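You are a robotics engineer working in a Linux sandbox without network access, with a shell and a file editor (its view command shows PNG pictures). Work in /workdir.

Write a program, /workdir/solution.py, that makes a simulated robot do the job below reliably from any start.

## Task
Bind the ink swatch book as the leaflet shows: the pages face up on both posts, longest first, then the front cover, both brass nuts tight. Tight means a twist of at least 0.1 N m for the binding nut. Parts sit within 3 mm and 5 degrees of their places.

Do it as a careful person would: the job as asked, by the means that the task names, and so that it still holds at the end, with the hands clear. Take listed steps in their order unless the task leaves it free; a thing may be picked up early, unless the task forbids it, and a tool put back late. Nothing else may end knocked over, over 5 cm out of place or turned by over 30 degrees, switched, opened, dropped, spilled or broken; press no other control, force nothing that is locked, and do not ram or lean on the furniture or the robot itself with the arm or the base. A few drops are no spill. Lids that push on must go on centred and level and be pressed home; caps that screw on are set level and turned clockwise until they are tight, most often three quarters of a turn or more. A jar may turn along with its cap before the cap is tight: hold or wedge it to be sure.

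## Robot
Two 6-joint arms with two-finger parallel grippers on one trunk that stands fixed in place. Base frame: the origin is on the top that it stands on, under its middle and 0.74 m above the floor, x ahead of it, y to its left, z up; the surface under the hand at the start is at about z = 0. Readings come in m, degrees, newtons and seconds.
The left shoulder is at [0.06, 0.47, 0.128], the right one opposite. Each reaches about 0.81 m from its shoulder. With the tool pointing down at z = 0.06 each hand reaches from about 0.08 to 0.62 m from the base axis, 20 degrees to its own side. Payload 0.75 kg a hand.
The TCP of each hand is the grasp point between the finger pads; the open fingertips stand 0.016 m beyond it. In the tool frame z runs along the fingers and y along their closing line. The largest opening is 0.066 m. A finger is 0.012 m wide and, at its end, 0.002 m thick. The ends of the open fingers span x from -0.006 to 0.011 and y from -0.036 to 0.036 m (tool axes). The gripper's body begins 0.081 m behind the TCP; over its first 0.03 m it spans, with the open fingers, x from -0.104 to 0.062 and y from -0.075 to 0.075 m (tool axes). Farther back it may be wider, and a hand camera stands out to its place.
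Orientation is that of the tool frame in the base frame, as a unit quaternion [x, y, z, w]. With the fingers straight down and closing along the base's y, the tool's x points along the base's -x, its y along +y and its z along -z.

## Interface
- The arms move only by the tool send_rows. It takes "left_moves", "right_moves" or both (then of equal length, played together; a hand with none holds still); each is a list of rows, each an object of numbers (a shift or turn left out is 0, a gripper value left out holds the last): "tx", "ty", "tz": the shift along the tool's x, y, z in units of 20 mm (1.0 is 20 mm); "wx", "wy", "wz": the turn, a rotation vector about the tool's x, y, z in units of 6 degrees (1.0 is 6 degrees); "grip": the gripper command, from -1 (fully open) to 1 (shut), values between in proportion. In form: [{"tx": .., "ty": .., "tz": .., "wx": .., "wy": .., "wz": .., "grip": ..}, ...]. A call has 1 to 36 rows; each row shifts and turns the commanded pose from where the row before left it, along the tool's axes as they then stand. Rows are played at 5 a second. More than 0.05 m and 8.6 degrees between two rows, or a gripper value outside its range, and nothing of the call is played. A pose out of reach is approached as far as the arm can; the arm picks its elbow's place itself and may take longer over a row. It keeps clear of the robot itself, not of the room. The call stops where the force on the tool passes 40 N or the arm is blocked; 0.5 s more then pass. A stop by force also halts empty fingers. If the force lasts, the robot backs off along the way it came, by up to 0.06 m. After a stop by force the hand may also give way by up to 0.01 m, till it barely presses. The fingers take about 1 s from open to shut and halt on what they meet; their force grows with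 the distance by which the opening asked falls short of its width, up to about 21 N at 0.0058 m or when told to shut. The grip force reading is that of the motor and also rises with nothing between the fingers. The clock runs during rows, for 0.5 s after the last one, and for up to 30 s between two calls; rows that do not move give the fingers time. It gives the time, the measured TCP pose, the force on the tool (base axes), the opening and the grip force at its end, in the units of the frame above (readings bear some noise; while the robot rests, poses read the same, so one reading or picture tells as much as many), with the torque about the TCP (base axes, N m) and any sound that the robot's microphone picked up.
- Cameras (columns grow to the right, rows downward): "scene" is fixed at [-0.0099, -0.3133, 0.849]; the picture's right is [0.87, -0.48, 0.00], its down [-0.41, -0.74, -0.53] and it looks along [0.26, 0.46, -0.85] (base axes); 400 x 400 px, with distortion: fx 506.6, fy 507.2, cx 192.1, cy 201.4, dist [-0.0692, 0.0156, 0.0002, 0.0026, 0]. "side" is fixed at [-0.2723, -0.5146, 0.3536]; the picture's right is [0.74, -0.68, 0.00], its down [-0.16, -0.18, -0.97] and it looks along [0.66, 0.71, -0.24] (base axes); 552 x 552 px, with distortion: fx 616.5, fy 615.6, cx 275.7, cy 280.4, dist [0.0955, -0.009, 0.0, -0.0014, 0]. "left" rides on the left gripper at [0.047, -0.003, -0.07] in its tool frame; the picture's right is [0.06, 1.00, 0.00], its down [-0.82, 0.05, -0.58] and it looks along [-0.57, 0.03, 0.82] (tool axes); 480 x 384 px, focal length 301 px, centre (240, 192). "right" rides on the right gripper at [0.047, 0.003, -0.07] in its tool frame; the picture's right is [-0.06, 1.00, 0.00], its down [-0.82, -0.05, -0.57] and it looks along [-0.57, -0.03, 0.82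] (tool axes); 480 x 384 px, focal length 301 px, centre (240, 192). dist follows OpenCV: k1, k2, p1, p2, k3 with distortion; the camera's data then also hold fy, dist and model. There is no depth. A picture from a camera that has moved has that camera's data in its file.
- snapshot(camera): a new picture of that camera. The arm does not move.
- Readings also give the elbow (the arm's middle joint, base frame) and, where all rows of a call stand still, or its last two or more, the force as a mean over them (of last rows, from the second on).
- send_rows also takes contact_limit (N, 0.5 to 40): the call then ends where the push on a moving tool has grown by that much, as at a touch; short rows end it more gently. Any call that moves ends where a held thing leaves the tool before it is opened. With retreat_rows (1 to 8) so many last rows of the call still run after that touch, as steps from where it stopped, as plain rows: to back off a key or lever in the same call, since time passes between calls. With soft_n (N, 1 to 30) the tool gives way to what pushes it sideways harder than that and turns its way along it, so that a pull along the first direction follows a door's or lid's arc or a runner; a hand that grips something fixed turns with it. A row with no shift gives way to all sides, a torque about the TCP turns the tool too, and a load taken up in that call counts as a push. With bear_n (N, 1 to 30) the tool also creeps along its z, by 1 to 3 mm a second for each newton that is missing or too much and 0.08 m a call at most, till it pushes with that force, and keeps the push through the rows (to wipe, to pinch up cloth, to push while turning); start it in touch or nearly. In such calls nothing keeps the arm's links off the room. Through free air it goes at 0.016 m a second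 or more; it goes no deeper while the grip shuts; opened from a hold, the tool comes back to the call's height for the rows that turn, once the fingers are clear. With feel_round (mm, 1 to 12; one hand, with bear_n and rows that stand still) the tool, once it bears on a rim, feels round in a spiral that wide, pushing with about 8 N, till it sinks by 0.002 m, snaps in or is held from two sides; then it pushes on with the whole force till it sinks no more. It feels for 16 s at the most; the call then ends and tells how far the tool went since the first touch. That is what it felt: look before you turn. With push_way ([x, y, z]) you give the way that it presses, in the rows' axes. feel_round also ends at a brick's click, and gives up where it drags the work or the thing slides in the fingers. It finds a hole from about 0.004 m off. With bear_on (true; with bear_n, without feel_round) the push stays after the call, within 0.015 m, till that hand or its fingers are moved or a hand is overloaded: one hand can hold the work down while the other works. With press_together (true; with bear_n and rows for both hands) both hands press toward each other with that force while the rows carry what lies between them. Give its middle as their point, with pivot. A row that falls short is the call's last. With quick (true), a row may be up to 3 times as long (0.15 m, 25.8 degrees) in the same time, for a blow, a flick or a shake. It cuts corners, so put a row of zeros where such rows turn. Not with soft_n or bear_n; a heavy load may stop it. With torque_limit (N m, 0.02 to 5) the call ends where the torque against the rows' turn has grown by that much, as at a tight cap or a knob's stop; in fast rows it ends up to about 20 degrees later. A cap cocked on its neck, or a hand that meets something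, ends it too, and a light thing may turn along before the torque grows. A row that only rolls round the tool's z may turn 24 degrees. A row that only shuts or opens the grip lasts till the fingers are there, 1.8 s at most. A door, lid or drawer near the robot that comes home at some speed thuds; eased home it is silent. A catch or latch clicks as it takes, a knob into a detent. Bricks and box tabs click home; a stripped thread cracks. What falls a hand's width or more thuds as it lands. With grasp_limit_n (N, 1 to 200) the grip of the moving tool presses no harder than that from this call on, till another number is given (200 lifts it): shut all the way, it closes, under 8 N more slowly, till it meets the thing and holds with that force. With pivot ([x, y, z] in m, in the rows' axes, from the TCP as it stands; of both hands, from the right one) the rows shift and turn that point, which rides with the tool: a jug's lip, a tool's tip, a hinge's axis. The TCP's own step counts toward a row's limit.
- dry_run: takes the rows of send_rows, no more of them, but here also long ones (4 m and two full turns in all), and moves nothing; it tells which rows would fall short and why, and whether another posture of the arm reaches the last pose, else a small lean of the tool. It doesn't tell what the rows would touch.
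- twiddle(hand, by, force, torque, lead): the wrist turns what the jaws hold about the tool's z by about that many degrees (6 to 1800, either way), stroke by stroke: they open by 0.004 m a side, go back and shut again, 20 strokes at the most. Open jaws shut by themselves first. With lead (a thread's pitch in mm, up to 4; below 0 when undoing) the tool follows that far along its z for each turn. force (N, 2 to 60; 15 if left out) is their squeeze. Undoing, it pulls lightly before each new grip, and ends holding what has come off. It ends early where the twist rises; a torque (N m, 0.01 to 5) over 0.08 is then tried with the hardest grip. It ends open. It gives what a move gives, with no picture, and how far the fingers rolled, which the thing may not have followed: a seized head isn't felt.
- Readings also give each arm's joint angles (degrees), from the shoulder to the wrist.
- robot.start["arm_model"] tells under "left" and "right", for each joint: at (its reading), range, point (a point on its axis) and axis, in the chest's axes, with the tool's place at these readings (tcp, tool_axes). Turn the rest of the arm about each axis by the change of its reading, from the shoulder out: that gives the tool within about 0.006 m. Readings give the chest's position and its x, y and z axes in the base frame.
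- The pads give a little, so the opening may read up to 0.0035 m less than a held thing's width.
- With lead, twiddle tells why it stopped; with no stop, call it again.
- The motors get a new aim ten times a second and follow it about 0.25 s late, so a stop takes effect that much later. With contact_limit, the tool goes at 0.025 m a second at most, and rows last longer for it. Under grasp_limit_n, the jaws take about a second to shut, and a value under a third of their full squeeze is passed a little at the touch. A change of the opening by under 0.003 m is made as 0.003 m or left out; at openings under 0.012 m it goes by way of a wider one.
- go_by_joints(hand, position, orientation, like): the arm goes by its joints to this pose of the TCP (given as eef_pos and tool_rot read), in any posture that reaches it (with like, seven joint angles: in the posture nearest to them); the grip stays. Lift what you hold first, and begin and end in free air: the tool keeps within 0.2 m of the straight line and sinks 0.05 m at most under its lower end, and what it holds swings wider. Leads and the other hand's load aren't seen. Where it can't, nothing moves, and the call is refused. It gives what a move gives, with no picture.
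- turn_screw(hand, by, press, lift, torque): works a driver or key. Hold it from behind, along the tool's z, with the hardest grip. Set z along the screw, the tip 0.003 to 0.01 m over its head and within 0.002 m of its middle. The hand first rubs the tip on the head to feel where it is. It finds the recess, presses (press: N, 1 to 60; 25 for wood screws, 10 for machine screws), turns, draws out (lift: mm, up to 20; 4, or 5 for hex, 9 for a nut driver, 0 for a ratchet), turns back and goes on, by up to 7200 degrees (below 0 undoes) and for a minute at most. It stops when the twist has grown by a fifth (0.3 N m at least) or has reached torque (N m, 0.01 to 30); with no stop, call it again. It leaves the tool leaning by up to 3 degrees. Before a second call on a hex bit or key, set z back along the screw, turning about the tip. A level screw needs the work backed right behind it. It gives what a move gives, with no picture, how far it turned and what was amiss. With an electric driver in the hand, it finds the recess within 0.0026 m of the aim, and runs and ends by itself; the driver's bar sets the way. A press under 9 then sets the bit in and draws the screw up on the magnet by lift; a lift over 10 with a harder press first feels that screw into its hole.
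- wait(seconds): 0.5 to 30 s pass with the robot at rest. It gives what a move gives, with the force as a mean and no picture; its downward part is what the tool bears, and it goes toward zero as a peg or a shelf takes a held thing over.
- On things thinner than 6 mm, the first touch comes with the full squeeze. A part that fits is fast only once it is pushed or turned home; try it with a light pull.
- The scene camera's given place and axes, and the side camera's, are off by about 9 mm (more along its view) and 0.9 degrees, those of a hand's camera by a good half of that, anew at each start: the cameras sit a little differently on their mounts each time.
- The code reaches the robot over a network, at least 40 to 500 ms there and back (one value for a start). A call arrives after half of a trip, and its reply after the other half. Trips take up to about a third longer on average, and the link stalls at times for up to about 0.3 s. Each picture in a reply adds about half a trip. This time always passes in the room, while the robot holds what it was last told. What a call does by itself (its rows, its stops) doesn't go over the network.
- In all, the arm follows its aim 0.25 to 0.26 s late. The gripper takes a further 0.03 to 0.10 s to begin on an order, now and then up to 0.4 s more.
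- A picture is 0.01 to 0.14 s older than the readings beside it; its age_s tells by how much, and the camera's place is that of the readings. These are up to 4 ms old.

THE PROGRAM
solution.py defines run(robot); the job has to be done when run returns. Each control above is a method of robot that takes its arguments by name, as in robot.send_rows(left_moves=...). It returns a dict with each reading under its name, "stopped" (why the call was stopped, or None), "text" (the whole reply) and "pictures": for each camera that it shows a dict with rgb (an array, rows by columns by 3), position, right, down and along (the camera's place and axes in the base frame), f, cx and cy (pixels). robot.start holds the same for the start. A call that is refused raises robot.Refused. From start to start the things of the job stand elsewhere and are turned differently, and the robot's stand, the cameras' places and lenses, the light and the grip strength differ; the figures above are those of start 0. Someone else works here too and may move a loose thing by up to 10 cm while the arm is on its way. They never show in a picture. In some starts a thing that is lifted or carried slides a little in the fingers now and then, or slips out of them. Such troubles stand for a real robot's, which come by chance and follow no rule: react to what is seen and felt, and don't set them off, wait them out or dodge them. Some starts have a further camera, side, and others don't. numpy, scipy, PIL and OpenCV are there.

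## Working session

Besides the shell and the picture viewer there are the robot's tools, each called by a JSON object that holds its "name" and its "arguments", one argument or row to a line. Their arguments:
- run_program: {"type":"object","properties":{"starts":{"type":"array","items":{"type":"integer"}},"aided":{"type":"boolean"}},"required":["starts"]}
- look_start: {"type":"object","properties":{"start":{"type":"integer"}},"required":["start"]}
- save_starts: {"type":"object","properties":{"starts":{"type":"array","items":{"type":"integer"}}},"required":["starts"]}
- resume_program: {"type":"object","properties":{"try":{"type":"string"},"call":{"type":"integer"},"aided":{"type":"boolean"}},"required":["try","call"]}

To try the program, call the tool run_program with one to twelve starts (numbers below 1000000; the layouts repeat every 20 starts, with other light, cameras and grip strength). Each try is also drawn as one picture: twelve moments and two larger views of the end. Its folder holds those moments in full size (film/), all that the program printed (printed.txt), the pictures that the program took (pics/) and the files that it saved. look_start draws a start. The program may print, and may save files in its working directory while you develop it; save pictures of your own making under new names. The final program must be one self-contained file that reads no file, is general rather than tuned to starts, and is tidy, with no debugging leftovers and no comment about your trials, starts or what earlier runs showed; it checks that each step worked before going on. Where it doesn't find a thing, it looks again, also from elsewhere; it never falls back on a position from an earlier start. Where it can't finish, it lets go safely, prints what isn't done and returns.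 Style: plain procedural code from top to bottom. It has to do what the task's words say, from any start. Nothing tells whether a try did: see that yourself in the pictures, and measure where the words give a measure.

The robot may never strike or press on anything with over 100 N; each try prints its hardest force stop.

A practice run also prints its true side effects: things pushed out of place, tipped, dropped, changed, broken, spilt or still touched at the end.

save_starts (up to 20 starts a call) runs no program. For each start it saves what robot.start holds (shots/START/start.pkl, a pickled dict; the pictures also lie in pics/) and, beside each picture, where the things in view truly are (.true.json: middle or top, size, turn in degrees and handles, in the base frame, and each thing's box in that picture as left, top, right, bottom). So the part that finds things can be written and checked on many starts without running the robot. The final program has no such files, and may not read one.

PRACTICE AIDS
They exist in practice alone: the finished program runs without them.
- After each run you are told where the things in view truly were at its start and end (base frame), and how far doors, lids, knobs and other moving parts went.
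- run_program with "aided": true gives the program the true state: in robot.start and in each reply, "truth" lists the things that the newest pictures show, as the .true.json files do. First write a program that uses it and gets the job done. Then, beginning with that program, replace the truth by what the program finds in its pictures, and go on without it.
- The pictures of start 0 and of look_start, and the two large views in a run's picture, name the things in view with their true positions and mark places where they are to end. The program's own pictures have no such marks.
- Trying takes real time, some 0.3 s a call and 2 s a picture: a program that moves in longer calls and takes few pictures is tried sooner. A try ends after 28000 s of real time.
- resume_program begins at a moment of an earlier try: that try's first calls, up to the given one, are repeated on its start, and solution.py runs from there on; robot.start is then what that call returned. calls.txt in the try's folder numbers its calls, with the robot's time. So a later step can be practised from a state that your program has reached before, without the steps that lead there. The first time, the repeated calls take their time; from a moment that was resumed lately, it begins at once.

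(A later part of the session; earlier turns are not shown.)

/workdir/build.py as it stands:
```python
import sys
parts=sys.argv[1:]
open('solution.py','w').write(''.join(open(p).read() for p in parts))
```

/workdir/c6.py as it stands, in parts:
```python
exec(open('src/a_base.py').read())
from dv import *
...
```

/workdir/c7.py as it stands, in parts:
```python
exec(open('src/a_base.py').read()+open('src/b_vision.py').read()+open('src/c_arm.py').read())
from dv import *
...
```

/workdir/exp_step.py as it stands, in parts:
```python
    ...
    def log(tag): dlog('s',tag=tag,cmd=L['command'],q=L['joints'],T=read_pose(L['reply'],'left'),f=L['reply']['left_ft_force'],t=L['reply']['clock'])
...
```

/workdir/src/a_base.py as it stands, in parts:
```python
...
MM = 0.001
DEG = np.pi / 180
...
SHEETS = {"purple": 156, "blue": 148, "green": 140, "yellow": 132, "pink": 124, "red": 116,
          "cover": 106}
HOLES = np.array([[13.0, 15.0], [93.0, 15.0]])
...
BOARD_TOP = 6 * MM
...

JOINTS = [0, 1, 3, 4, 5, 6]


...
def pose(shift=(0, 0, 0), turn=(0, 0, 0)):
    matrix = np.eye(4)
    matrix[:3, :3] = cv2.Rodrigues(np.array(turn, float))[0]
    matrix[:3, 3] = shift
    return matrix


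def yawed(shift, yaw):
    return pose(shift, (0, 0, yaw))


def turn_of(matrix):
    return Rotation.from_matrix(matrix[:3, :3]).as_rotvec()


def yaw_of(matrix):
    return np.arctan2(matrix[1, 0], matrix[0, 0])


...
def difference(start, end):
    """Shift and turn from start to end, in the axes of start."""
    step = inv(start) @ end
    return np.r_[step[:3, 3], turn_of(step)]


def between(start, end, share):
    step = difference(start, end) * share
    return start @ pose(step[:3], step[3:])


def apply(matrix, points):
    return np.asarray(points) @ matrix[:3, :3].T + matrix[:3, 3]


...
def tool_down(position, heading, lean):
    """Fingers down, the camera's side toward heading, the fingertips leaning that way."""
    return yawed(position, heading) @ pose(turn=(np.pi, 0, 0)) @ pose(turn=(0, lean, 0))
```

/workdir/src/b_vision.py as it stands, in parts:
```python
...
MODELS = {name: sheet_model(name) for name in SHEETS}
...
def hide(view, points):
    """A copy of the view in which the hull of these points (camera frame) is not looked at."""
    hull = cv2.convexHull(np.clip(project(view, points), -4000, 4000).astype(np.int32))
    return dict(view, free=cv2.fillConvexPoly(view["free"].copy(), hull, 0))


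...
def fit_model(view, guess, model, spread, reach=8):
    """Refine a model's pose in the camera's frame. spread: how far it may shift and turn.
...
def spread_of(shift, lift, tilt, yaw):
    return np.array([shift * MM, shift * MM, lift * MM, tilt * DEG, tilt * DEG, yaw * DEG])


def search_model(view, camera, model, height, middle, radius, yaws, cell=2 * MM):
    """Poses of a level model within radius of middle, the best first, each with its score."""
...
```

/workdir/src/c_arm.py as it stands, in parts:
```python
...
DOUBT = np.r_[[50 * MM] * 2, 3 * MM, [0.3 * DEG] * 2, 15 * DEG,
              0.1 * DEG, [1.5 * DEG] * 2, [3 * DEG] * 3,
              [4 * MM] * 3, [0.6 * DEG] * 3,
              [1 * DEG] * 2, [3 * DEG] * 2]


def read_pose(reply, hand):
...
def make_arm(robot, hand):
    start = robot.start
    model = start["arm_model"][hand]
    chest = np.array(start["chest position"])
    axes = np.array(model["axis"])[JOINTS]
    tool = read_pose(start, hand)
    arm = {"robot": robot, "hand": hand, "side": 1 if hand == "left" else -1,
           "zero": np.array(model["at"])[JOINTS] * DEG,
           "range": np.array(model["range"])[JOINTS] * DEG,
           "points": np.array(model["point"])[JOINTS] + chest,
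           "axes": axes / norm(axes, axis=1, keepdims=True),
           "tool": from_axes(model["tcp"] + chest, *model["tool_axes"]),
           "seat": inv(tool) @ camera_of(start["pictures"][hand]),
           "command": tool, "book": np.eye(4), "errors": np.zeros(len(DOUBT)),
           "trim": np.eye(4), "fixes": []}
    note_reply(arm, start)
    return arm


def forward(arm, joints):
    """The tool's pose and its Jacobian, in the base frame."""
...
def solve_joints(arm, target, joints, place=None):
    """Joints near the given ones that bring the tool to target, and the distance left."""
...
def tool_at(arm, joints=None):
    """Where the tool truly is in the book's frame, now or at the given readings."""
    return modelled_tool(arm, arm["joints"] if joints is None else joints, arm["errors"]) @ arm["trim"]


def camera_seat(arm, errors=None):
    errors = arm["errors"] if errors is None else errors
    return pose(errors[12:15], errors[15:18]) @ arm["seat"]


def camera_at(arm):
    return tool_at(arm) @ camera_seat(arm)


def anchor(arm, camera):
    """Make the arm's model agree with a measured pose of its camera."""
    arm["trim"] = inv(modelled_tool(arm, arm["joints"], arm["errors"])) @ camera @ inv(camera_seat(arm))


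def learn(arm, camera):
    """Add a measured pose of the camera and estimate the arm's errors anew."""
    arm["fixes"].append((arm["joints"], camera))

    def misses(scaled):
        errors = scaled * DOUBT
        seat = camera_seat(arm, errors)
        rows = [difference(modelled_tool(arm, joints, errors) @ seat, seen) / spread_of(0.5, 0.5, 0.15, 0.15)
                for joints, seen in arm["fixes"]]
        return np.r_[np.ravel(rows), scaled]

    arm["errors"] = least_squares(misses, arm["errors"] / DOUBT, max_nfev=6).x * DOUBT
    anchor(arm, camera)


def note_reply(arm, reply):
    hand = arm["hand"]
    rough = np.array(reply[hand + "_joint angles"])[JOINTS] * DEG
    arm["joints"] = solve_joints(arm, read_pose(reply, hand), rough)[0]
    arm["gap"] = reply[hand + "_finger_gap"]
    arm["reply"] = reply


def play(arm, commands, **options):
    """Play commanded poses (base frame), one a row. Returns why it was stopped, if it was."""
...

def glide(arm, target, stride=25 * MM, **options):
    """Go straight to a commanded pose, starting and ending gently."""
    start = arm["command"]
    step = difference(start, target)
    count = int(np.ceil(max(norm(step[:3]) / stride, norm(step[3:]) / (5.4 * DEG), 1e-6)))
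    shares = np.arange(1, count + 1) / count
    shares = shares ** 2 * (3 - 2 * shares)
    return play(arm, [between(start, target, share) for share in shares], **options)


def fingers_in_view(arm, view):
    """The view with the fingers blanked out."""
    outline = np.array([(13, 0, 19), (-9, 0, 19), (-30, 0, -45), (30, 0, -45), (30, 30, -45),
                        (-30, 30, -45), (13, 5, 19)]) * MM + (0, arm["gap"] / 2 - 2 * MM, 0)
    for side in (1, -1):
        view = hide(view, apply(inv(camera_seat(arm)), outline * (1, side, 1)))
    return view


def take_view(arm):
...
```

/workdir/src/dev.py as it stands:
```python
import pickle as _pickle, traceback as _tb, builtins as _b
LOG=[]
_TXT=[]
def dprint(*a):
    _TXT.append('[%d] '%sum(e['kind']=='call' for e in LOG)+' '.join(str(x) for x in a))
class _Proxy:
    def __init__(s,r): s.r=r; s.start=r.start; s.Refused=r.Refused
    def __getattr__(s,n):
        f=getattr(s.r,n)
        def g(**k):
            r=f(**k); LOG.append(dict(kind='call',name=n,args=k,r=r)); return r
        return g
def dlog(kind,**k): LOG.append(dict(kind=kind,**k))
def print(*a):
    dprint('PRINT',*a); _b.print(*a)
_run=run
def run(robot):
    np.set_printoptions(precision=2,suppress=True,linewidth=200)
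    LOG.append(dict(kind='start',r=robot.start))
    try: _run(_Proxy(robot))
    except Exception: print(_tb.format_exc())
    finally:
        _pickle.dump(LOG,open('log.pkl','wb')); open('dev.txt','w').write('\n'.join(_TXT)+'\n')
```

```bash
cd /workdir
python3 - <<'E'
s=open('src/c_arm.py').read()
s=s.replace('''              [1 * DEG] * 2, [3 * DEG] * 2]
''','''              [1 * DEG] * 2, [3 * DEG] * 2]
FRICTION = np.array([0.3, 0.5, 0.35, 0.1, 0.1, 0.2]) * DEG
''')
s=s.replace('''"trim": np.eye(4), "fixes": []}''','''"doubt": DOUBT.copy(), "trim": np.eye(4), "fixes": [], "way": np.zeros(6)}''')
s=s.replace('''        errors = scaled * DOUBT
''','''        errors = scaled * arm["doubt"]
''').replace('''arm["errors"] / DOUBT, max_nfev=6).x * DOUBT''','''arm["errors"] / arm["doubt"], max_nfev=5).x * arm["doubt"]''')
a=s.index('def glide'); b=s.index('def fingers_in_view')
s=s[:a]+'''def posture_for(arm, target):
    """The joints for a pose of the tool, or None where it is out of easy reach."""
    joints = np.array([0, 0, 90, 0, 70, 0]) * DEG
    toward = apply(arm["book"], target[:3, 3]) - arm["points"][0]
    ahead = forward(arm, joints)[0][:3, 3] - arm["points"][0]
    joints[0] = (np.arctan2(toward[1], toward[0]) - np.arctan2(ahead[1], ahead[0])) * arm["axes"][0, 2]
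    joints[5] = difference(tool_at(arm, joints), target)[5] * arm["axes"][5] @ arm["tool"][:3, 2]
    joints, miss = solve_joints(arm, target, joints, tool_at)
    joints = (joints + np.pi) % (2 * np.pi) - np.pi
    room = np.minimum(joints - arm["range"][:, 0], arm["range"][:, 1] - joints)
    return joints if miss < MM and room.min() > 4 * DEG and joints[2] > 25 * DEG and joints[4] > 10 * DEG else None


def move(arm, target, stride=20 * MM, **options):
    """Bring the tool straight to a pose, leading each joint by what its friction holds back."""
    start, joints = tool_at(arm), arm["joints"]
    step = difference(start, target)
    count = int(np.ceil(max(norm(step[:3]) / stride, norm(step[3:]) / (4.5 * DEG), 1e-6)))
    sag = solve_joints(arm, arm["command"], joints)[0] - joints - arm["way"] * FRICTION
    commands = []
    for share in np.arange(1, count + 1) / count:
        ahead = solve_joints(arm, between(start, target, share ** 2 * (3 - 2 * share)), joints, tool_at)[0]
        arm["way"] = np.clip(arm["way"] + (ahead - joints) / (0.05 * DEG), -1, 1)
        joints = ahead
        commands.append(forward(arm, joints + sag + arm["way"] * FRICTION)[0])
    return play(arm, commands, **options)


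def settle(arm, target, within, tries=6, **options):
    """Move until the tool is this near to the pose. Returns whether it is."""
    for _ in range(tries):
        if move(arm, target, **options):
            return False
        miss = difference(target, tool_at(arm))
        if norm(miss[:3]) + 40 * MM * norm(miss[3:]) < within:
            return True
    return False


def set_grip(arm, gap, force=200):
    play(arm, [arm["command"]], grip=1 - 2 * gap / OPEN, grasp_limit_n=force)


'''+s[b:]
s=s.replace('''    outline = np.array([(13, 0, 19), (-9, 0, 19), (-30, 0, -45), (30, 0, -45), (30, 30, -45),
                        (-30, 30, -45), (13, 5, 19)]) * MM + (0, arm["gap"] / 2 - 2 * MM, 0)''','''    outline = np.array([(10.5, 0, 17), (-3, 0, 17), (-20, 0, -45), (22, 0, -45), (22, 30, -45),
                        (-20, 30, -45), (10.5, 3, 17)]) * MM + (0, arm["gap"] / 2 - MM, 0)''')
open('src/c_arm.py','w').write(s)
s=open('src/a_base.py').read()
s=s.replace('JOINTS = [0, 1, 3, 4, 5, 6]','JOINTS = [0, 1, 3, 4, 5, 6]\nOPEN = 66 * MM')
open('src/a_base.py','w').write(s)
E
cat > exp_pick.py <<'E'
U6=np.repeat([MM,DEG],3)
def jig_fix(arm,radius,yaws,middle=None):
    view=take_view(arm); C=camera_at(arm)
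    best=None
    for s,P in search_model(view,C,MODELS['jig'],0.0,np.array([.082,0]) if middle is None else middle,radius,yaws):
        T,n,sh=fit_model(view,inv(C)@P,MODELS['jig'],spread_of(10,10,3,5))
        T,n2,sh2=fit_model(view,T,MODELS['board'],spread_of(10,10,3,5))
        T,n2,sh2=fit_model(view,T,MODELS['board'],spread_of(10,10,3,5),4)
        if best is None or n2>best[0]: best=(n2,sh2,n,sh,s,T)
        if sh>.8 and sh2>.45: break
    dprint(arm['hand'],'jigfix',np.array(best[:5]),'miss',difference(C,inv(best[5]))/U6)
    return inv(best[5]),view
def grid_fix(arm,view):
    C=camera_at(arm)
    T,n,sh=fit_model(view,inv(C),MODELS['board'],spread_of(3,3,.5,.5),8)
    d=difference(tool_at(arm),inv(T)@inv(camera_seat(arm)))/U6
    dprint('   gridfix',n,round(sh,2),'miss',d); dlog('fit',T=T,model='board')
    if n>=12: anchor(arm,inv(T))
def corners(name,m=2):
    return np.array([(x,y,z) for x in(-m,SHEETS[name]+m) for y in(-26-m,26+m) for z in(0,-3)])*MM
def see(arm,view,name,P,spread=(5,3,2,3),reach=12):
    C=camera_at(arm); T,n,sh=fit_model(view,inv(C)@P,MODELS[name],spread_of(*spread),reach)
    T,n,sh=fit_model(view,T,MODELS[name],spread_of(*spread),4); dlog('fit',T=T,model=name)
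    dprint('   see',name,n,round(sh,2),'miss',difference(P,C@T)/U6); return C@T
def up(P,h): return pose((0,0,h))@P
def run(robot):
    L,R=make_arm(robot,'left'),make_arm(robot,'right')
    move(R,tool_down((0.30,-0.45,0.12),90*DEG,25*DEG))
    for g in (.066,.045,.024,.066):
        set_grip(R,g); v=take_view(R); dlog('fingers',gap=R['gap'],rgb=v['layers'][...,:3],seat=R['seat'])
    move(L,tool_down((0.30,0.12,0.24),-90*DEG,30*DEG))
    L['book']=yawed((0.28,0.19,BOARD_TOP),-90*DEG)
    C,v=jig_fix(L,.2,np.arange(-30,31,3)*DEG)
    L['book']=L['book']@camera_at(L)@inv(C); b=L['book']; L['book']=yawed((b[0,3],b[1,3],BOARD_TOP),yaw_of(b)); learn(L,C)
    arm=L; u0=.07
    for k,(p,dh,lean) in enumerate([((u0,0,.13),0,30),((u0+.03,0.02,.09),35,20),((u0+.03,0.02,.09),80,0),((u0,0.0,.1),135,5),((u0,0.0,.08),60,30),((u0,0,.08),0,5),((u0-.03,0,.07),0,25)]):
        T=tool_down(p,-dh*DEG,lean*DEG); move(arm,T); dprint('moved',difference(T,tool_at(arm))/U6, posture_for(arm,T)/DEG,arm['joints']/DEG); play(arm,[arm['command']])
        C,v=jig_fix(arm,.04,np.arange(-9,10,3)*DEG); learn(arm,C)
    e=arm['errors']; dprint('ERR off',e[6:12]/DEG,'seat',e[12:15]*1e3,e[15:18]/DEG,'sag',e[18:]/DEG)
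    for level,(name,u,v) in enumerate([('purple',.297,.06),('blue',-.133,-.038),('green',.297,.158)]):
        Ls=SHEETS[name]*MM; P=yawed((u-Ls/2,v,.012),0)
        G=tool_down((Ls/2-.012,0,-.0015),0,25*DEG)@pose((-.0037,0,-.0105))
        dprint('====',name,posture_for(arm,P@G))
        move(arm,up(P@G,.05)); settle(arm,up(P@G,.04),.002)
        view=take_view(arm); s,P=search_model(view,camera_at(arm),MODELS[name],.012,apply(P,MODELS[name][:,:3].mean(0)),.02,np.arange(-10,11,2)*DEG)[0]
        P=see(arm,view,name,P)
        settle(arm,up(P@G,.012),.0015); P=see(arm,take_view(arm),name,P)
        for i in range(4):
            move(arm,P@G,.004); dprint('  grasp miss',difference(P@G,tool_at(arm))/U6,arm['reply']['left_ft_force'])
        P=see(arm,take_view(arm),name,P); dprint('  G',difference(G,inv(P)@tool_at(arm))/U6)
        set_grip(arm,0,[8,12,200][level]); dprint('  gap',arm['gap'],arm['reply']['left_gripper_force']); play(arm,[arm['command']]*3);  dprint('  gap',arm['gap'],arm['reply']['left_gripper_force'])
        P=see(arm,take_view(arm),name,P); H=inv(tool_at(arm))@P
        move(arm,up(tool_at(arm),.04),.008); P=see(arm,take_view(arm),name,tool_at(arm)@H); H=inv(tool_at(arm))@P
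        move(arm,pose((0,0,.056))@inv(H))
        for h in [52,48,45,42,40,38,36,33,30,27,24,21,18,15,13]:
            h=max(h,13+3*level)
            move(arm,pose((0,0,h*MM))@inv(H),.004); view=take_view(arm)
            grid_fix(arm,hide(view,apply(inv(camera_seat(arm))@H,corners(name))))
            P=see(arm,view,name,tool_at(arm)@H,reach=6); H=inv(tool_at(arm))@P
            dprint(' at',h,'holes',(apply(P,np.c_[HOLES,[0,0]]*MM)/MM-np.c_[HOLES,[h,h]]).ravel(),arm['reply']['left_ft_force'])
            if h==13+3*level: break
        set_grip(arm,OPEN); dprint(arm['reply']['text'][-200:].split('\n')[-1]); move(arm,up(tool_at(arm),.045),.008); view=take_view(arm)
        grid_fix(arm,view); P=see(arm,view,name,pose((0,0,.006+.003*level)))
    move(arm,up(tool_at(arm),.1))
E
python3 build.py src/a_base.py src/b_vision.py src/c_arm.py exp_pick.py src/dev.py
```

```text
(no output)
```

{"name": "run_program", "arguments": {
  "starts": [0]
}}

```text
start 0: the program ran to its end; ended at 183 s after 180 calls; force stops 0; side effects: none; picture: runs/007_start0/film.png
truly, at the start (base frame, m): purple swatch page middle [0.318, -0.085, 0.017], turned -88.0 degrees; blue swatch page middle [0.22, 0.345, 0.017], turned -93.0 degrees; green swatch page middle [0.416, -0.085, 0.017], turned -89.0 degrees; yellow swatch page middle [0.416, 0.345, 0.017], turned -87.0 degrees; pink swatch page middle [0.22, -0.085, 0.017], turned -92.0 degrees; red swatch page middle [0.318, 0.345, 0.017], turned -91.0 degrees; front cover middle [0.418, 0.13, 0.017], turned -90.0 degrees; binding nut middle [0.343, 0.175, 0.012], turned 90.0 degrees; binding nut middle [0.343, 0.085, 0.012], turned 90.0 degrees; grey project board middle [0.318, 0.13, 0.008], turned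 -90.0 degrees; back cover middle [0.258, 0.13, 0.023], turned -90.0 degrees; swatch book leaflet middle [0.584, 0.146, 0.133], turned -90.0 degrees
truly, at the end (base frame, m): purple swatch page middle [0.257, 0.134, 0.012], turned -90.0 degrees; blue swatch page middle [0.257, 0.138, 0.015], turned -90.0 degrees; green swatch page middle [0.257, 0.142, 0.018], turned -90.0 degrees; yellow swatch page middle [0.416, 0.345, 0.017], turned -87.0 degrees; pink swatch page middle [0.22, -0.085, 0.017], turned -92.0 degrees; red swatch page middle [0.318, 0.345, 0.017], turned -91.0 degrees; front cover middle [0.418, 0.13, 0.017], turned -90.0 degrees; binding nut middle [0.343, 0.175, 0.012], turned 90.0 degrees; binding nut middle [0.343, 0.085, 0.012], turned 90.0 degrees; back cover middle [0.257, 0.13, 0.023], turned -90.0 degrees; grey project board middle [0.318, 0.13, 0.008], turned -90.0 degrees; swatch book leaflet middle [0.584, 0.146, 0.133], turned -90.0 degrees
```

```bash
cd /workdir; cat runs/007_start0/dev.txt | cut -c1-170 | sed -n 1,112p
```

```text
[11] left jigfix [230.     0.7   62.     1.     0.89] miss [-24.52 -28.58   1.44  -3.33  -2.7    2.66]
[12] moved [ 1.58 -0.34 -1.62  0.32  0.08  0.07] [ 48.99  -7.79 122.41  30.46  43.41 125.5 ] [ 49.15  -8.   122.2   30.03  43.41 126.  ]
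[14] left jigfix [144.     0.88  62.     1.     0.95] miss [ 0.77  0.26  0.03 -0.17 -0.18  0.13]
[15] moved [-2.18 -0.02  3.07 -0.54 -0.48 -0.32] [ 48.94  10.82 104.37  26.06  60.03  96.14] [ 48.95  11.4  104.19  25.66  60.23  96.54]
[17] left jigfix [107.     0.94  38.     1.     0.63] miss [-0.12 -3.15 -0.75  0.08  0.35 -0.11]
[18] moved [-0.82  0.27 -0.42 -0.19 -0.09 -0.51] [57.71 14.64 96.22  3.93 67.91 69.86] [57.66 14.7  96.03  3.77 68.17 70.38]
[20] left jigfix [90.    0.69 36.    0.97  0.58] miss [ 0.16 -0.93 -0.77  0.14  0.14  0.08]
[21] moved [ 0.2  -0.2   0.3  -0.09  0.1  -0.04] [57.38 10.78 99.79  5.09 73.   14.14] [57.45 10.84 99.77  5.03 73.07 14.26]
[23] left jigfix [112.     0.67  27.     1.     0.47] miss [0.03 0.63 0.09 0.47 0.22 0.13]
[24] moved [-0.2  -0.9  -0.86  0.19  0.03  0.4 ] [ 43.14  13.77 105.11  34.69  70.99  62.78] [ 43.05  13.78 104.97  34.77  70.98  62.35]
[26] left jigfix [93.    0.97 43.    1.    0.66] miss [-0.16  0.13 -0.21 -0.07 -0.22  0.03]
[27] moved [-2.15  0.18  1.26 -0.07  0.05  0.  ] [ 56.5    6.6  109.65   7.43  58.01 147.12] [ 56.31   6.41 110.2    7.56  57.65 146.84]
[29] left jigfix [86.    0.65 31.    1.    0.47] miss [-0.31 -0.14 -0.33  0.05  0.21 -0.04]
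[30] moved [ 2.46 -0.28 -1.21  0.22  0.17  0.18] [ 46.11  -3.65 128.86  31.47  37.6  119.07] [ 46.34  -3.78 128.57  31.23  37.62 119.41]
[32] left jigfix [79.    0.96 31.    1.    0.47] miss [ 0.41  0.19  0.08  0.04 -0.16 -0.11]
[32] ERR off [ 0.    0.12  0.09 -4.01  1.2  -1.04] seat [ 3.87 -5.82 -2.41] [-0.23  0.44  0.04] sag [ 0.03 -0.37 -0.91 -0.16]
[32] ==== purple [1.03 0.69 1.27 0.37 0.79 2.48]
[36]    see purple 78 0.92 miss [-0.04 -0.24  0.03 -0.53 -0.3   0.05]
[39]    see purple 64 0.8 miss [0.21 0.32 0.79 0.44 0.16 0.01]
[40]   grasp miss [-0.18  1.57  1.04 -0.54  0.22  0.01] [0.2, -1.7, 2.1]
[41]   grasp miss [-1.92 -0.16  1.44  0.14 -0.33 -0.26] [-0.2, 2.8, -0.1]
[42]   grasp miss [ 0.4  -0.34 -0.75  0.07 -0.42 -0.16] [-0.3, 1.4, -1.8]
[43]   grasp miss [ 1.52  0.32  0.8  -0.04  0.41  0.04] [4.4, -5.8, 0.1]
[44]    see purple 61 0.78 miss [ 0.18  0.01 -0.12  0.13  0.17 -0.06]
[44]   G [ 1.46  0.25  0.44 -0.13  0.58 -0.07]
[45]   gap 0.0516 8.0
[46]   gap 0.0516 7.8
[47]    see purple 55 0.81 miss [-0.47 -1.42 -0.19 -0.51 -0.37  0.02]
[49]    see purple 53 0.78 miss [ 0.07  0.01 -0.06 -0.15 -0.04 -0.  ]
[52]    gridfix 16 0.94 miss [-0.61 -0.69  0.5  -0.24 -0.16  0.04]
[52]    see purple 53 0.78 miss [ 0.12  0.02  0.21  0.18  0.14 -0.01]
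[52]  at 52 holes [-0.5   1.33 -0.2  -0.5   1.19  0.  ] [1.1, 0.0, 2.8]
[54]    gridfix 18 1.0 miss [ 0.79  0.08 -0.54  0.07  0.13 -0.11]
[54]    see purple 54 0.79 miss [-0.02  0.02 -0.03 -0.17  0.09 -0.03]
[54]  at 48 holes [-0.13 -0.5   1.13 -0.13 -0.69  0.61] [1.2, 0.0, 2.3]
[56]    gridfix 18 1.0 miss [-0.59  0.25  0.02  0.04  0.09 -0.03]
[56]    see purple 54 0.79 miss [-0.04 -0.02 -0.07 -0.   -0.1   0.03]
[56]  at 45 holes [ 0.32 -0.72 -0.48  0.32 -0.68 -0.45] [0.0, -0.4, 2.4]
[58]    gridfix 17 1.0 miss [ 0.21  0.07 -0.2   0.18 -0.1   0.13]
[58]    see purple 53 0.78 miss [ 0.03  0.   -0.01 -0.06  0.04 -0.01]
[58]  at 42 holes [ 0.18 -0.19  0.34  0.18 -0.16  0.47] [1.1, -0.1, 2.5]
[60]    gridfix 16 1.0 miss [-0.05 -0.14  0.07 -0.07 -0.   -0.02]
[60]    see purple 50 0.74 miss [-0.13 -0.03 -0.14  0.12 -0.09  0.01]
[60]  at 40 holes [-0.3   0.55 -0.23 -0.3   0.56 -0.06] [0.4, 0.4, 1.4]
[62]    gridfix 14 1.0 miss [-0.02  0.33  0.27 -0.12  0.16  0.02]
[62]    see purple 55 0.81 miss [-0.01  0.02 -0.01  0.15 -0.09 -0.  ]
[62]  at 38 holes [-1.24 -0.3  -0.41 -1.24 -0.21 -0.1 ] [0.8, 0.4, 2.2]
[64]    gridfix 13 1.0 miss [-0.17 -0.56 -0.23 -0.01  0.04  0.  ]
[64]    see purple 54 0.79 miss [ 0.01  0.01 -0.29 -0.21 -0.2  -0.  ]
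[64]  at 36 holes [-0.25 -1.03 -1.86 -0.25 -1.26 -1.68] [-2.5, 2.5, 0.4]
[66]    gridfix 17 1.0 miss [-0.12  0.45 -0.08  0.21 -0.16  0.  ]
[66]    see purple 55 0.81 miss [ 0.02  0.01  0.04  0.08 -0.01 -0.01]
[66]  at 33 holes [0.62 0.5  1.14 0.61 0.98 1.02] [-0.7, 1.5, 0.4]
[68]    gridfix 15 1.0 miss [ 0.1   0.06  0.12 -0.16 -0.09 -0.03]
[68]    see purple 56 0.82 miss [0.08 0.01 0.19 0.23 0.06 0.  ]
[68]  at 30 holes [ 0.35 -0.1   0.71  0.35 -0.24  0.54] [-0.4, -0.5, 0.9]
[70]    gridfix 18 1.0 miss [-0.08 -0.58 -0.15  0.02  0.04 -0.07]
[70]    see purple 50 0.75 miss [ 0.07 -0.05  0.16 -0.03  0.13  0.03]
[70]  at 27 holes [0.87 1.5  0.77 0.87 1.55 0.64] [-0.9, -0.2, 3.0]
[72]    gridfix 12 1.0 miss [0.23 0.39 0.21 0.02 0.04 0.06]
[72]    see purple 50 0.75 miss [ 0.08  0.08  0.28  0.14  0.13 -0.04]
[72]  at 24 holes [-0.5   0.01  0.43 -0.5   0.13  0.36] [0.2, -0.6, 2.6]
[74]    gridfix 17 1.0 miss [-0.16  0.19 -0.09 -0.04  0.14  0.04]
[74]    see purple 51 0.76 miss [-0.07 -0.07 -0.32 -0.03 -0.22  0.05]
[74]  at 21 holes [-0.99 -1.22 -1.7  -0.99 -1.26 -1.59] [-1.2, 0.3, 2.2]
[76]    gridfix 19 1.0 miss [ 0.06 -0.3   0.07  0.06 -0.02 -0.09]
[76]    see purple 53 0.78 miss [-0.04 -0.03 -0.05  0.15 -0.04  0.  ]
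[76]  at 18 holes [ 0.57 -0.25  0.03  0.57  0.01  0.56] [-1.4, 2.7, 1.8]
[78]    gridfix 18 0.95 miss [-0.48  0.   -0.06 -0.07 -0.01  0.14]
[78]    see purple 51 0.76 miss [-0.13  0.18  0.93  0.44  0.52 -0.12]
[78]  at 15 holes [ 0.39  0.5   1.53  0.38 -0.47  0.74] [-1.1, 1.3, 1.3]
[80]    gridfix 27 0.96 miss [ 0.41  0.15 -0.01 -0.04  0.1  -0.21]
[80]    see purple 49 0.73 miss [ 0.13 -0.21 -0.51 -0.36 -0.2   0.13]
[80]  at 13 holes [0.91 0.28 1.23 0.9  0.44 1.94] [0.3, 1.1, 6.4]
[81] chest axes: [[1.0, 0.0, 0.0], [0.0, 1.0, 0.0], [0.0, 0.0, 1.0]]
[83]    gridfix 61 0.87 miss [ 0.53 -0.09 -0.26  0.09 -0.23  0.08]
[83]    see purple 76 0.88 miss [ 0.4  -0.21  1.12  0.11 -0.02  0.1 ]
[83] ==== blue [ 0.09 -0.33  2.75  0.71  0.76  1.21]
[87]    see blue 81 0.95 miss [-0.09 -1.71 -0.59 -0.37 -0.32  1.18]
[90]    see blue 73 0.94 miss [ 0.27  0.11  0.31  0.09  0.02 -0.07]
[91]   grasp miss [ 0.5   0.61  1.17 -0.85  0.37  0.02] [0.4, 0.7, 2.5]
[92]   grasp miss [ 0.76 -1.37 -2.25  0.78 -0.03  0.2 ] [4.3, 1.3, -1.1]
[93]   grasp miss [-1.34  1.48  1.48 -0.48 -0.12 -0.14] [-1.2, 0.6, 0.2]
[94]   grasp miss [ 0.59  0.32 -0.96  0.15 -0.01  0.06] [-0.2, -0.5, -3.2]
[95]    see blue 72 0.94 miss [-0.33 -0.22 -0.   -0.05  0.09  0.04]
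[95]   G [ 0.92  0.15 -0.91  0.17  0.08  0.12]
[96]   gap 0.0513 12.1
[97]   gap 0.0513 12.2
[98]    see blue 64 0.94 miss [ 0.16  1.39  0.12  0.23 -0.05 -0.32]
[100]    see blue 57 0.84 miss [ 0.16  0.    0.27 -0.01  0.22 -0.  ]
[103]    gridfix 19 1.0 miss [-0.14 -0.01  0.33 -0.14 -0.08 -0.11]
[103]    see blue 61 0.9 miss [-0.28  0.02 -0.43  0.07 -0.31 -0.01]
[103]  at 52 holes [1.19 0.1  0.18 1.19 0.01 0.83] [2.7, -3.9, 0.2]
[105]    gridfix 20 1.0 miss [-0.22 -0.15 -0.12 -0.08 -0.    0.14]
[105]    see blue 66 0.97 miss [ 0.08 -0.    0.12  0.02  0.09 -0.01]
[105]  at 48 holes [-1.7   0.71 -0.49 -1.7   0.71 -0.51] [1.3, 0.4, 1.4]
[107]    gridfix 18 1.0 miss [ 0.38 -0.07 -0.15  0.21 -0.02  0.01]
[107]    see blue 58 0.85 miss [ 0.12  0.02  0.18 -0.06  0.14 -0.02]
[107]  at 45 holes [ 0.27 -0.96  0.27  0.27 -0.99 -0.16] [-0.7, 2.8, 0.3]
[109]    gridfix 20 1.0 miss [-0.37  0.36  0.19 -0.02  0.09  0.03]
[109]    see blue 60 0.88 miss [ 0.04 -0.    0.05  0.1   0.01 -0.  ]
[109]  at 42 holes [ 0.23 -0.73 -0.02  0.23 -0.63  0.03] [0.0, -1.3, 3.0]
[111]    gridfix 19 1.0 miss [ 0.14 -0.2  -0.11  0.1  -0.03 -0.02]
[111]    see blue 62 0.91 miss [-0.06 -0.   -0.11 -0.03 -0.06  0.  ]
[111]  at 40 holes [-0.44  0.13 -0.41 -0.44  0.2  -0.41] [-0.4, -0.9, 2.4]
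[113]    gridfix 19 1.0 miss [-0.31 -0.19  0.02 -0.06 -0.   -0.05]
[113]    see blue 62 0.91 miss [-0.12 -0.01 -0.11 -0.04 -0.06  0.01]
[113]  at 38 holes [ 0.6   0.11  0.64  0.6  -0.56  1.11] [0.2, 0.1, 2.3]
[115]    gridfix 21 1.0 miss [ 0.07  0.22  0.11  0.1  -0.06 -0.1 ]
[115]    see blue 64 0.94 miss [ 0.17  0.02  0.17  0.01  0.1  -0.01]
[115]  at 36 holes [-0.4   0.59 -0.34 -0.4   0.86 -0.63] [0.3, -0.2, 1.5]
[117]    gridfix 20 1.0 miss [-0.06 -0.01 -0.11 -0.11  0.08  0.17]
```

View /workdir/runs/007_start0/film.png

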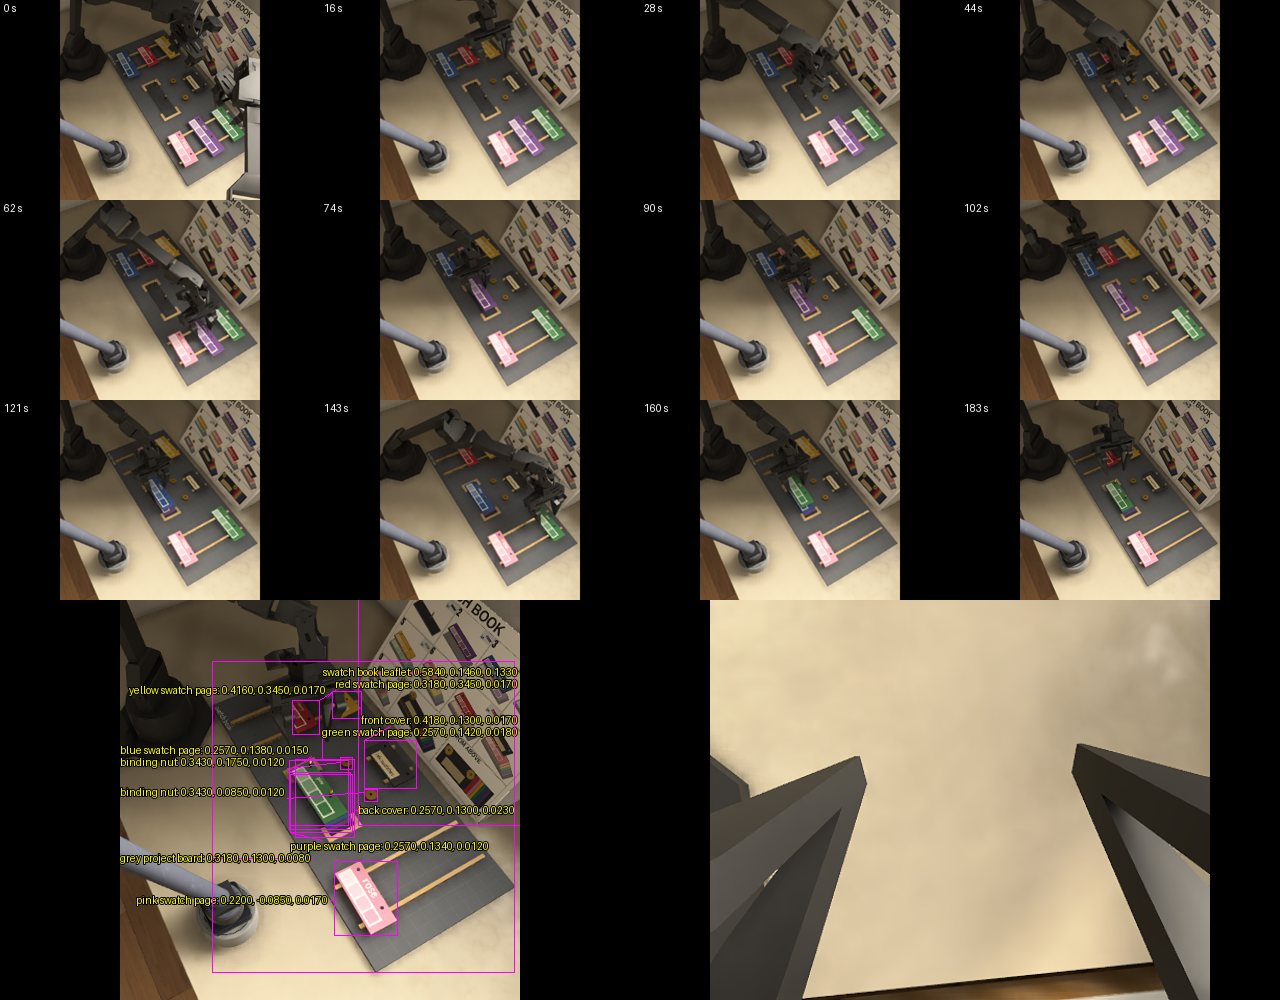

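```bash
cd /workdir && cat > c8.py <<'E'
exec(open('src/a_base.py').read()+open('src/b_vision.py').read()+open('src/c_arm.py').read())
from dv import *
import sys
np.set_printoptions(precision=2,suppress=True,linewidth=200)
class Rb: pass
def trace(run,h='left'):
    L=pickle.load(open(run+'/log.pkl','rb')); rb=Rb(); rb.start=L[0]['r']; arm=make_arm(rb,h); out=[]; n=0
    for e in L:
        if e['kind']!='call': continue
        n+=1
        if e['name']=='send_rows' and h+'_moves' in e['args']:
            a=arm['joints']
            for r in e['args'][h+'_moves']:
                arm['command']=arm['command']@pose(np.array([r['tx'],r['ty'],r['tz']])*.02,np.array([r['wx'],r['wy'],r['wz']])*6*DEG); a=solve_joints(arm,arm['command'],a)[0]
            note_reply(arm,e['r']); out.append((n,a/DEG,arm['joints']/DEG,len(e['args'][h+'_moves']),e['r']['clock']))
    return out
if __name__=='__main__':
    T=trace(sys.argv[1]); 
    for p,t in zip(T,T[1:]):
        if int(sys.argv[2])<=t[0]<=int(sys.argv[3]): print(t[0],t[3],'daim',t[1]-p[1],'dq',t[2]-p[2],'lag',t[1]-t[2])
E
python3 c8.py runs/007_start0 38 64; echo;  python3 c8.py runs/007_start0 90 95; echo; python3 c8.py runs/006_start0 44 56
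```

```text
38 1 daim [ 0.11  0.11  0.51  0.28 -0.39 -0.57] dq [ 0.18  0.11  0.72  0.15 -0.86  0.  ] lag [ 0.26  0.57  0.49  1.03 -0.11 -0.57]
40 3 daim [ 0.08  0.91  0.4  -0.31 -1.14 -0.36] dq [ 0.03  0.98  0.55  0.76 -1.18 -1.08] lag [ 0.32  0.5   0.34 -0.04 -0.06  0.15]
41 1 daim [ 0.05 -0.76 -0.85 -0.88  0.14  1.12] dq [ 0.08  0.02  0.02 -1.26 -0.03  1.22] lag [ 0.29 -0.28 -0.54  0.34  0.12  0.05]
42 1 daim [-0.21 -0.4  -0.17  0.58  0.18 -0.9 ] dq [ 0.03  0.04 -0.72 -0.18  0.76  0.18] lag [ 0.05 -0.72  0.01  1.1  -0.46 -1.03]
43 1 daim [-0.42 -0.13  1.24  0.56 -0.88 -0.68] dq [-0.02 -0.02  0.48  0.95 -1.05 -0.96] lag [-0.35 -0.83  0.77  0.71 -0.3  -0.75]
45 1 daim [-0.  0. -0. -0.  0.  0.] dq [-0.05 -0.05  0.42  0.4  -0.06 -0.61] lag [-0.3  -0.78  0.35  0.31 -0.24 -0.15]
46 3 daim [-0. -0.  0. -0. -0.  0.] dq [-0.01 -0.03  0.03  0.    0.   -0.01] lag [-0.29 -0.75  0.32  0.31 -0.24 -0.14]
48 5 daim [-0.07 -2.97 -3.44 -1.63  5.69  2.54] dq [-0.03 -2.57 -2.4  -1.79  5.2   2.27] lag [-0.34 -1.16 -0.71  0.47  0.25  0.14]
50 12 daim [-10.98 -36.7   56.04  12.53 -13.97 -26.01] dq [-11.12 -37.18  54.67  13.09 -13.36 -25.9 ] lag [-0.2  -0.68  0.65 -0.09 -0.35  0.02]
51 3 daim [ 0.75  1.98  0.99 -0.43 -1.22 -0.37] dq [ 0.01  0.73  1.36  0.3  -1.71 -1.05] lag [ 0.54  0.58  0.29 -0.82  0.14  0.7 ]
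53 2 daim [ 0.19  0.55  0.19  0.61 -0.44 -0.15] dq [ 0.34  0.49  0.08 -0.37 -0.14  0.41] lag [ 0.39  0.64  0.39  0.16 -0.16  0.14]
55 1 daim [-0.76  0.47  0.48  1.19 -1.05 -1.29] dq [ 0.02  0.65  0.24  0.93 -0.86 -0.87] lag [-0.39  0.46  0.63  0.42 -0.36 -0.28]
57 1 daim [-0.09  0.35  0.18  0.3  -0.5  -0.55] dq [-0.22  0.32  0.25  0.84 -0.48 -0.99] lag [-0.25  0.49  0.56 -0.13 -0.38  0.17]
59 1 daim [-0.01  0.34  0.13  0.21 -0.37 -0.33] dq [-0.08  0.35  0.14  0.26 -0.4  -0.46] lag [-0.18  0.48  0.55 -0.18 -0.34  0.3 ]
61 1 daim [ 0.72  0.29  0.04  0.09 -0.2  -0.03] dq [ 0.17  0.01  0.44 -0.22 -0.67  0.2 ] lag [0.37 0.76 0.16 0.13 0.14 0.07]
63 1 daim [-0.13  0.6  -1.15  0.11  0.56 -0.02] dq [ 0.15  0.76 -0.27  0.32  0.26 -0.21] lag [ 0.09  0.6  -0.72 -0.08  0.44  0.25]

91 4 daim [ 0.88  4.03  0.93  2.02 -2.94 -3.52] dq [ 0.17  3.89  0.63  2.09 -2.41 -3.67] lag [ 0.42 -0.1   0.27 -1.7  -0.2   1.47]
92 1 daim [ 0.11 -1.86  0.3  -0.47 -0.53  0.95] dq [ 0.07 -1.75  0.33 -0.36 -0.55  0.74] lag [ 0.46 -0.21  0.24 -1.81 -0.18  1.68]
93 1 daim [ 0.04  1.89 -0.27  0.28  0.08 -0.59] dq [-0.03  1.37  0.08 -0.02 -0.03 -0.29] lag [ 0.53  0.32 -0.11 -1.51 -0.06  1.38]
94 1 daim [ 0.07 -1.48 -0.58  0.13  0.17  0.5 ] dq [ 0.14 -0.94 -0.06 -0.03  0.22  0.38] lag [ 0.46 -0.22 -0.63 -1.35 -0.12  1.5 ]

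44 1 daim [-0.    0.14  0.24  0.11 -0.36 -0.17] dq [-0.06  0.23  0.17  0.28 -0.36 -0.32] lag [ 0.01  0.6   0.3   0.14  0.04 -0.1 ]
45 1 daim [-0.    0.14  0.24  0.11 -0.36 -0.17] dq [ 0.02  0.09  0.25  0.11 -0.19 -0.29] lag [-0.01  0.65  0.29  0.14 -0.12  0.02]
46 1 daim [-0.    0.14  0.24  0.11 -0.36 -0.17] dq [-0.03  0.2   0.23  0.12 -0.54 -0.08] lag [ 0.02  0.59  0.29  0.13  0.06 -0.08]
47 1 daim [-0.    0.15  0.23  0.12 -0.36 -0.18] dq [ 0.07  0.17  0.16 -0.08 -0.34  0.01] lag [-0.05  0.57  0.36  0.32  0.04 -0.26]
48 1 daim [-0.    0.15  0.23  0.12 -0.36 -0.18] dq [ 0.02  0.1   0.09  0.05 -0.18 -0.06] lag [-0.07  0.62  0.51  0.39 -0.14 -0.38]
49 1 daim [-0.    0.15  0.23  0.12 -0.36 -0.18] dq [-0.1   0.26  0.18  0.31 -0.26 -0.37] lag [ 0.03  0.52  0.55  0.2  -0.23 -0.18]
50 1 daim [-0.    0.15  0.23  0.12 -0.36 -0.18] dq [ 0.08  0.24  0.25 -0.03 -0.47 -0.13] lag [-0.05  0.43  0.53  0.35 -0.12 -0.23]
51 1 daim [-0.    0.16  0.22  0.12 -0.36 -0.18] dq [ 0.    0.05  0.33  0.13 -0.49 -0.12] lag [-0.05  0.54  0.43  0.34  0.02 -0.29]
52 1 daim [-0.    0.16  0.22  0.13 -0.36 -0.19] dq [-0.01  0.19  0.16  0.12 -0.33 -0.17] lag [-0.05  0.5   0.49  0.35 -0.01 -0.3 ]
53 1 daim [-0.    0.16  0.22  0.13 -0.36 -0.19] dq [ 0.01  0.18  0.16  0.11 -0.32 -0.15] lag [-0.05  0.49  0.56  0.37 -0.05 -0.34]
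54 1 daim [-0.    0.16  0.22  0.13 -0.36 -0.19] dq [ 0.03  0.13  0.3   0.13 -0.41 -0.18] lag [-0.08  0.53  0.47  0.37  0.   -0.35]
55 1 daim [-0.    0.17  0.22  0.13 -0.36 -0.19] dq [-0.07  0.19  0.17  0.29 -0.18 -0.32] lag [-0.01  0.51  0.52  0.21 -0.17 -0.23]
56 1 daim [-0.    0.17  0.21  0.14 -0.36 -0.2 ] dq [-0.02  0.1   0.27  0.14 -0.34 -0.21] lag [ 0.01  0.57  0.46  0.21 -0.18 -0.21]
```

```bash
cd /workdir && cat > exp_ctl.py <<'E'
U6=np.repeat([MM,DEG],3)
def move2(arm,target,fr,still,gain=1.0,prev=None,thr=0.05,stride=.02,micro=False):
    start, joints = tool_at(arm), arm["joints"]
    if prev is not None and gain<1:
        err=start[:3,3]-prev[:3,3]; target=pose((1-gain)*err)@target
        target=target@pose(turn=(1-gain)*difference(prev,start)[3:])
    step = difference(start, target)
    count = int(np.ceil(max(norm(step[:3]) / stride, norm(step[3:]) / (4.5 * DEG), 1e-6)))
    sag = solve_joints(arm, arm["command"], joints)[0] - joints - arm["way"] * fr
    commands = []
    for share in np.arange(1, count + 1) / count:
        ahead = solve_joints(arm, between(start, target, share ** 2 * (3 - 2 * share)), joints, tool_at)[0]
        if micro and prev is not None:
            T,J=forward(arm,joints); d=np.r_[target[:3,3]-T[:3,3],T[:3,:3]@difference(T,target)[3:]]
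            nominal=solve_joints(arm,pose(target[:3,3]-prev[:3,3])@T,joints)[0]-joints
            W=1/np.array([.1*MM,.1*MM,.7*MM,1*DEG,1*DEG,.1*DEG]); P=1/(np.array([.05,.1,.1,1,1,1])*DEG)
            ahead=joints+nominal+np.linalg.lstsq(np.r_[J*W[:,None],np.diag(P)],np.r_[(d-J@nominal)*W,np.zeros(6)],rcond=None)[0]
        arm["way"] = np.clip(arm["way"] + (ahead - joints) / (thr * DEG), -1, 1)
        joints = ahead
        commands.append(forward(arm, joints + sag + arm["way"] * fr)[0])
    return play(arm, commands+commands[-1:]*still)
def run(robot):
    L,R=make_arm(robot,'left'),make_arm(robot,'right'); move(R,tool_down((0.30,-0.42,0.15),90*DEG,25*DEG))
    F=FRICTION; B=np.array([1,1,1,0,0,0]); rng=np.random.default_rng(1)
    V={'cur':dict(fr=F,still=0),'still':dict(fr=F,still=2),'half':dict(fr=F*B*.6,still=2),'none':dict(fr=F*0,still=2),'gain':dict(fr=F*B*.8,still=2,gain=.5,thr=.1),'micro':dict(fr=F*B*.7,still=2,micro=True,gain=.7,thr=.1)}
    for p,hd,lean in (((.26,.20,.06),-90,25),((.25,.02,.07),-170,0)):
        for name,v in V.items():
            E=[];S=[]
            for rep in range(3):
                T=tool_down(np.array(p)+(0,0,.05)+rng.uniform(-.002,.002,3),hd*DEG,lean*DEG)
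                move(L,pose(np.r_[rng.uniform(-.04,.04,2),.02])@T); move(L,T); prev=T
                for k in range(11):
                    T=pose((0,0,-.003*(k<8)))@T; move2(L,T,prev=prev,**v); prev=T
                    t=tool_at(L); (E if k<8 else S).append(np.r_[(t[:3,3]-T[:3,3])/MM,turn_of(t@inv(T))/DEG])
            E=np.array(E).reshape(3,8,6)[:,2:].reshape(-1,6); S=np.array(S)
            dprint(name.ljust(6),'descent rms',np.sqrt((E**2).mean(0)),'max lat %.2f'%norm(E[:,:2],axis=1).max(),'hold rms',np.sqrt((S**2).mean(0))[:3])
E
python3 build.py src/a_base.py src/b_vision.py src/c_arm.py exp_ctl.py src/dev.py
```

```text
(no output)
```

{"name": "run_program", "arguments": {
  "starts": [0,5]
}}

```text
start 0: the program ran to its end; ended at 608 s after 469 calls; force stops 0; side effects: none; picture: runs/008_start0/film.png
truly, at the start (base frame, m): purple swatch page middle [0.318, -0.085, 0.017], turned -88.0 degrees; blue swatch page middle [0.22, 0.345, 0.017], turned -93.0 degrees; green swatch page middle [0.416, -0.085, 0.017], turned -89.0 degrees; yellow swatch page middle [0.416, 0.345, 0.017], turned -87.0 degrees; pink swatch page middle [0.22, -0.085, 0.017], turned -92.0 degrees; red swatch page middle [0.318, 0.345, 0.017], turned -91.0 degrees; front cover middle [0.418, 0.13, 0.017], turned -90.0 degrees; binding nut middle [0.343, 0.175, 0.012], turned 90.0 degrees; binding nut middle [0.343, 0.085, 0.012], turned 90.0 degrees; grey project board middle [0.318, 0.13, 0.008], turned -90.0 degrees; back cover middle [0.258, 0.13, 0.023], turned -90.0 degrees; swatch book leaflet middle [0.584, 0.146, 0.133], turned -90.0 degrees
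truly, at the end (base frame, m): purple swatch page middle [0.318, -0.085, 0.017], turned -88.0 degrees; blue swatch page middle [0.22, 0.345, 0.017], turned -93.0 degrees; green swatch page middle [0.416, -0.085, 0.017], turned -89.0 degrees; yellow swatch page middle [0.416, 0.345, 0.017], turned -87.0 degrees; pink swatch page middle [0.22, -0.085, 0.017], turned -92.0 degrees; red swatch page middle [0.318, 0.345, 0.017], turned -91.0 degrees; front cover middle [0.418, 0.13, 0.017], turned -90.0 degrees; binding nut middle [0.343, 0.175, 0.012], turned 90.0 degrees; binding nut middle [0.343, 0.085, 0.012], turned 90.0 degrees; back cover middle [0.258, 0.13, 0.023], turned -90.0 degrees; grey project board middle [0.318, 0.13, 0.008], turned -90.0 degrees; swatch book leaflet middle [0.584, 0.146, 0.133], turned -90.0 degrees

start 5: the program ran to its end; ended at 583 s after 469 calls; force stops 0; side effects: none; picture: runs/008_start5/film.png
truly, at the start (base frame, m): purple swatch page middle [0.318, -0.185, 0.017], turned -88.0 degrees; blue swatch page middle [0.22, 0.245, 0.017], turned -93.0 degrees; green swatch page middle [0.416, -0.185, 0.017], turned -89.0 degrees; yellow swatch page middle [0.416, 0.245, 0.017], turned -87.0 degrees; pink swatch page middle [0.22, -0.185, 0.017], turned -92.0 degrees; red swatch page middle [0.318, 0.245, 0.017], turned -91.0 degrees; front cover middle [0.418, 0.03, 0.017], turned -90.0 degrees; binding nut middle [0.343, 0.075, 0.012], turned 90.0 degrees; binding nut middle [0.356, 0.01, 0.012], turned 154.0 degrees; grey project board middle [0.318, 0.03, 0.008], turned -90.0 degrees; back cover middle [0.258, 0.03, 0.023], turned -90.0 degrees; swatch book leaflet middle [0.586, 0.03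, 0.133], turned -90.0 degrees
truly, at the end (base frame, m): purple swatch page middle [0.318, -0.185, 0.017], turned -88.0 degrees; blue swatch page middle [0.22, 0.245, 0.017], turned -93.0 degrees; green swatch page middle [0.416, -0.185, 0.017], turned -89.0 degrees; yellow swatch page middle [0.416, 0.245, 0.017], turned -87.0 degrees; pink swatch page middle [0.22, -0.185, 0.017], turned -92.0 degrees; red swatch page middle [0.318, 0.245, 0.017], turned -91.0 degrees; front cover middle [0.418, 0.03, 0.017], turned -90.0 degrees; binding nut middle [0.343, 0.075, 0.012], turned 90.0 degrees; binding nut middle [0.356, 0.01, 0.012], turned 154.0 degrees; back cover middle [0.258, 0.03, 0.023], turned -90.0 degrees; grey project board middle [0.318, 0.03, 0.008], turned -90.0 degrees; swatch book leaflet middle [0.586, 0.03, 0.133], turned -90.0 degrees
```

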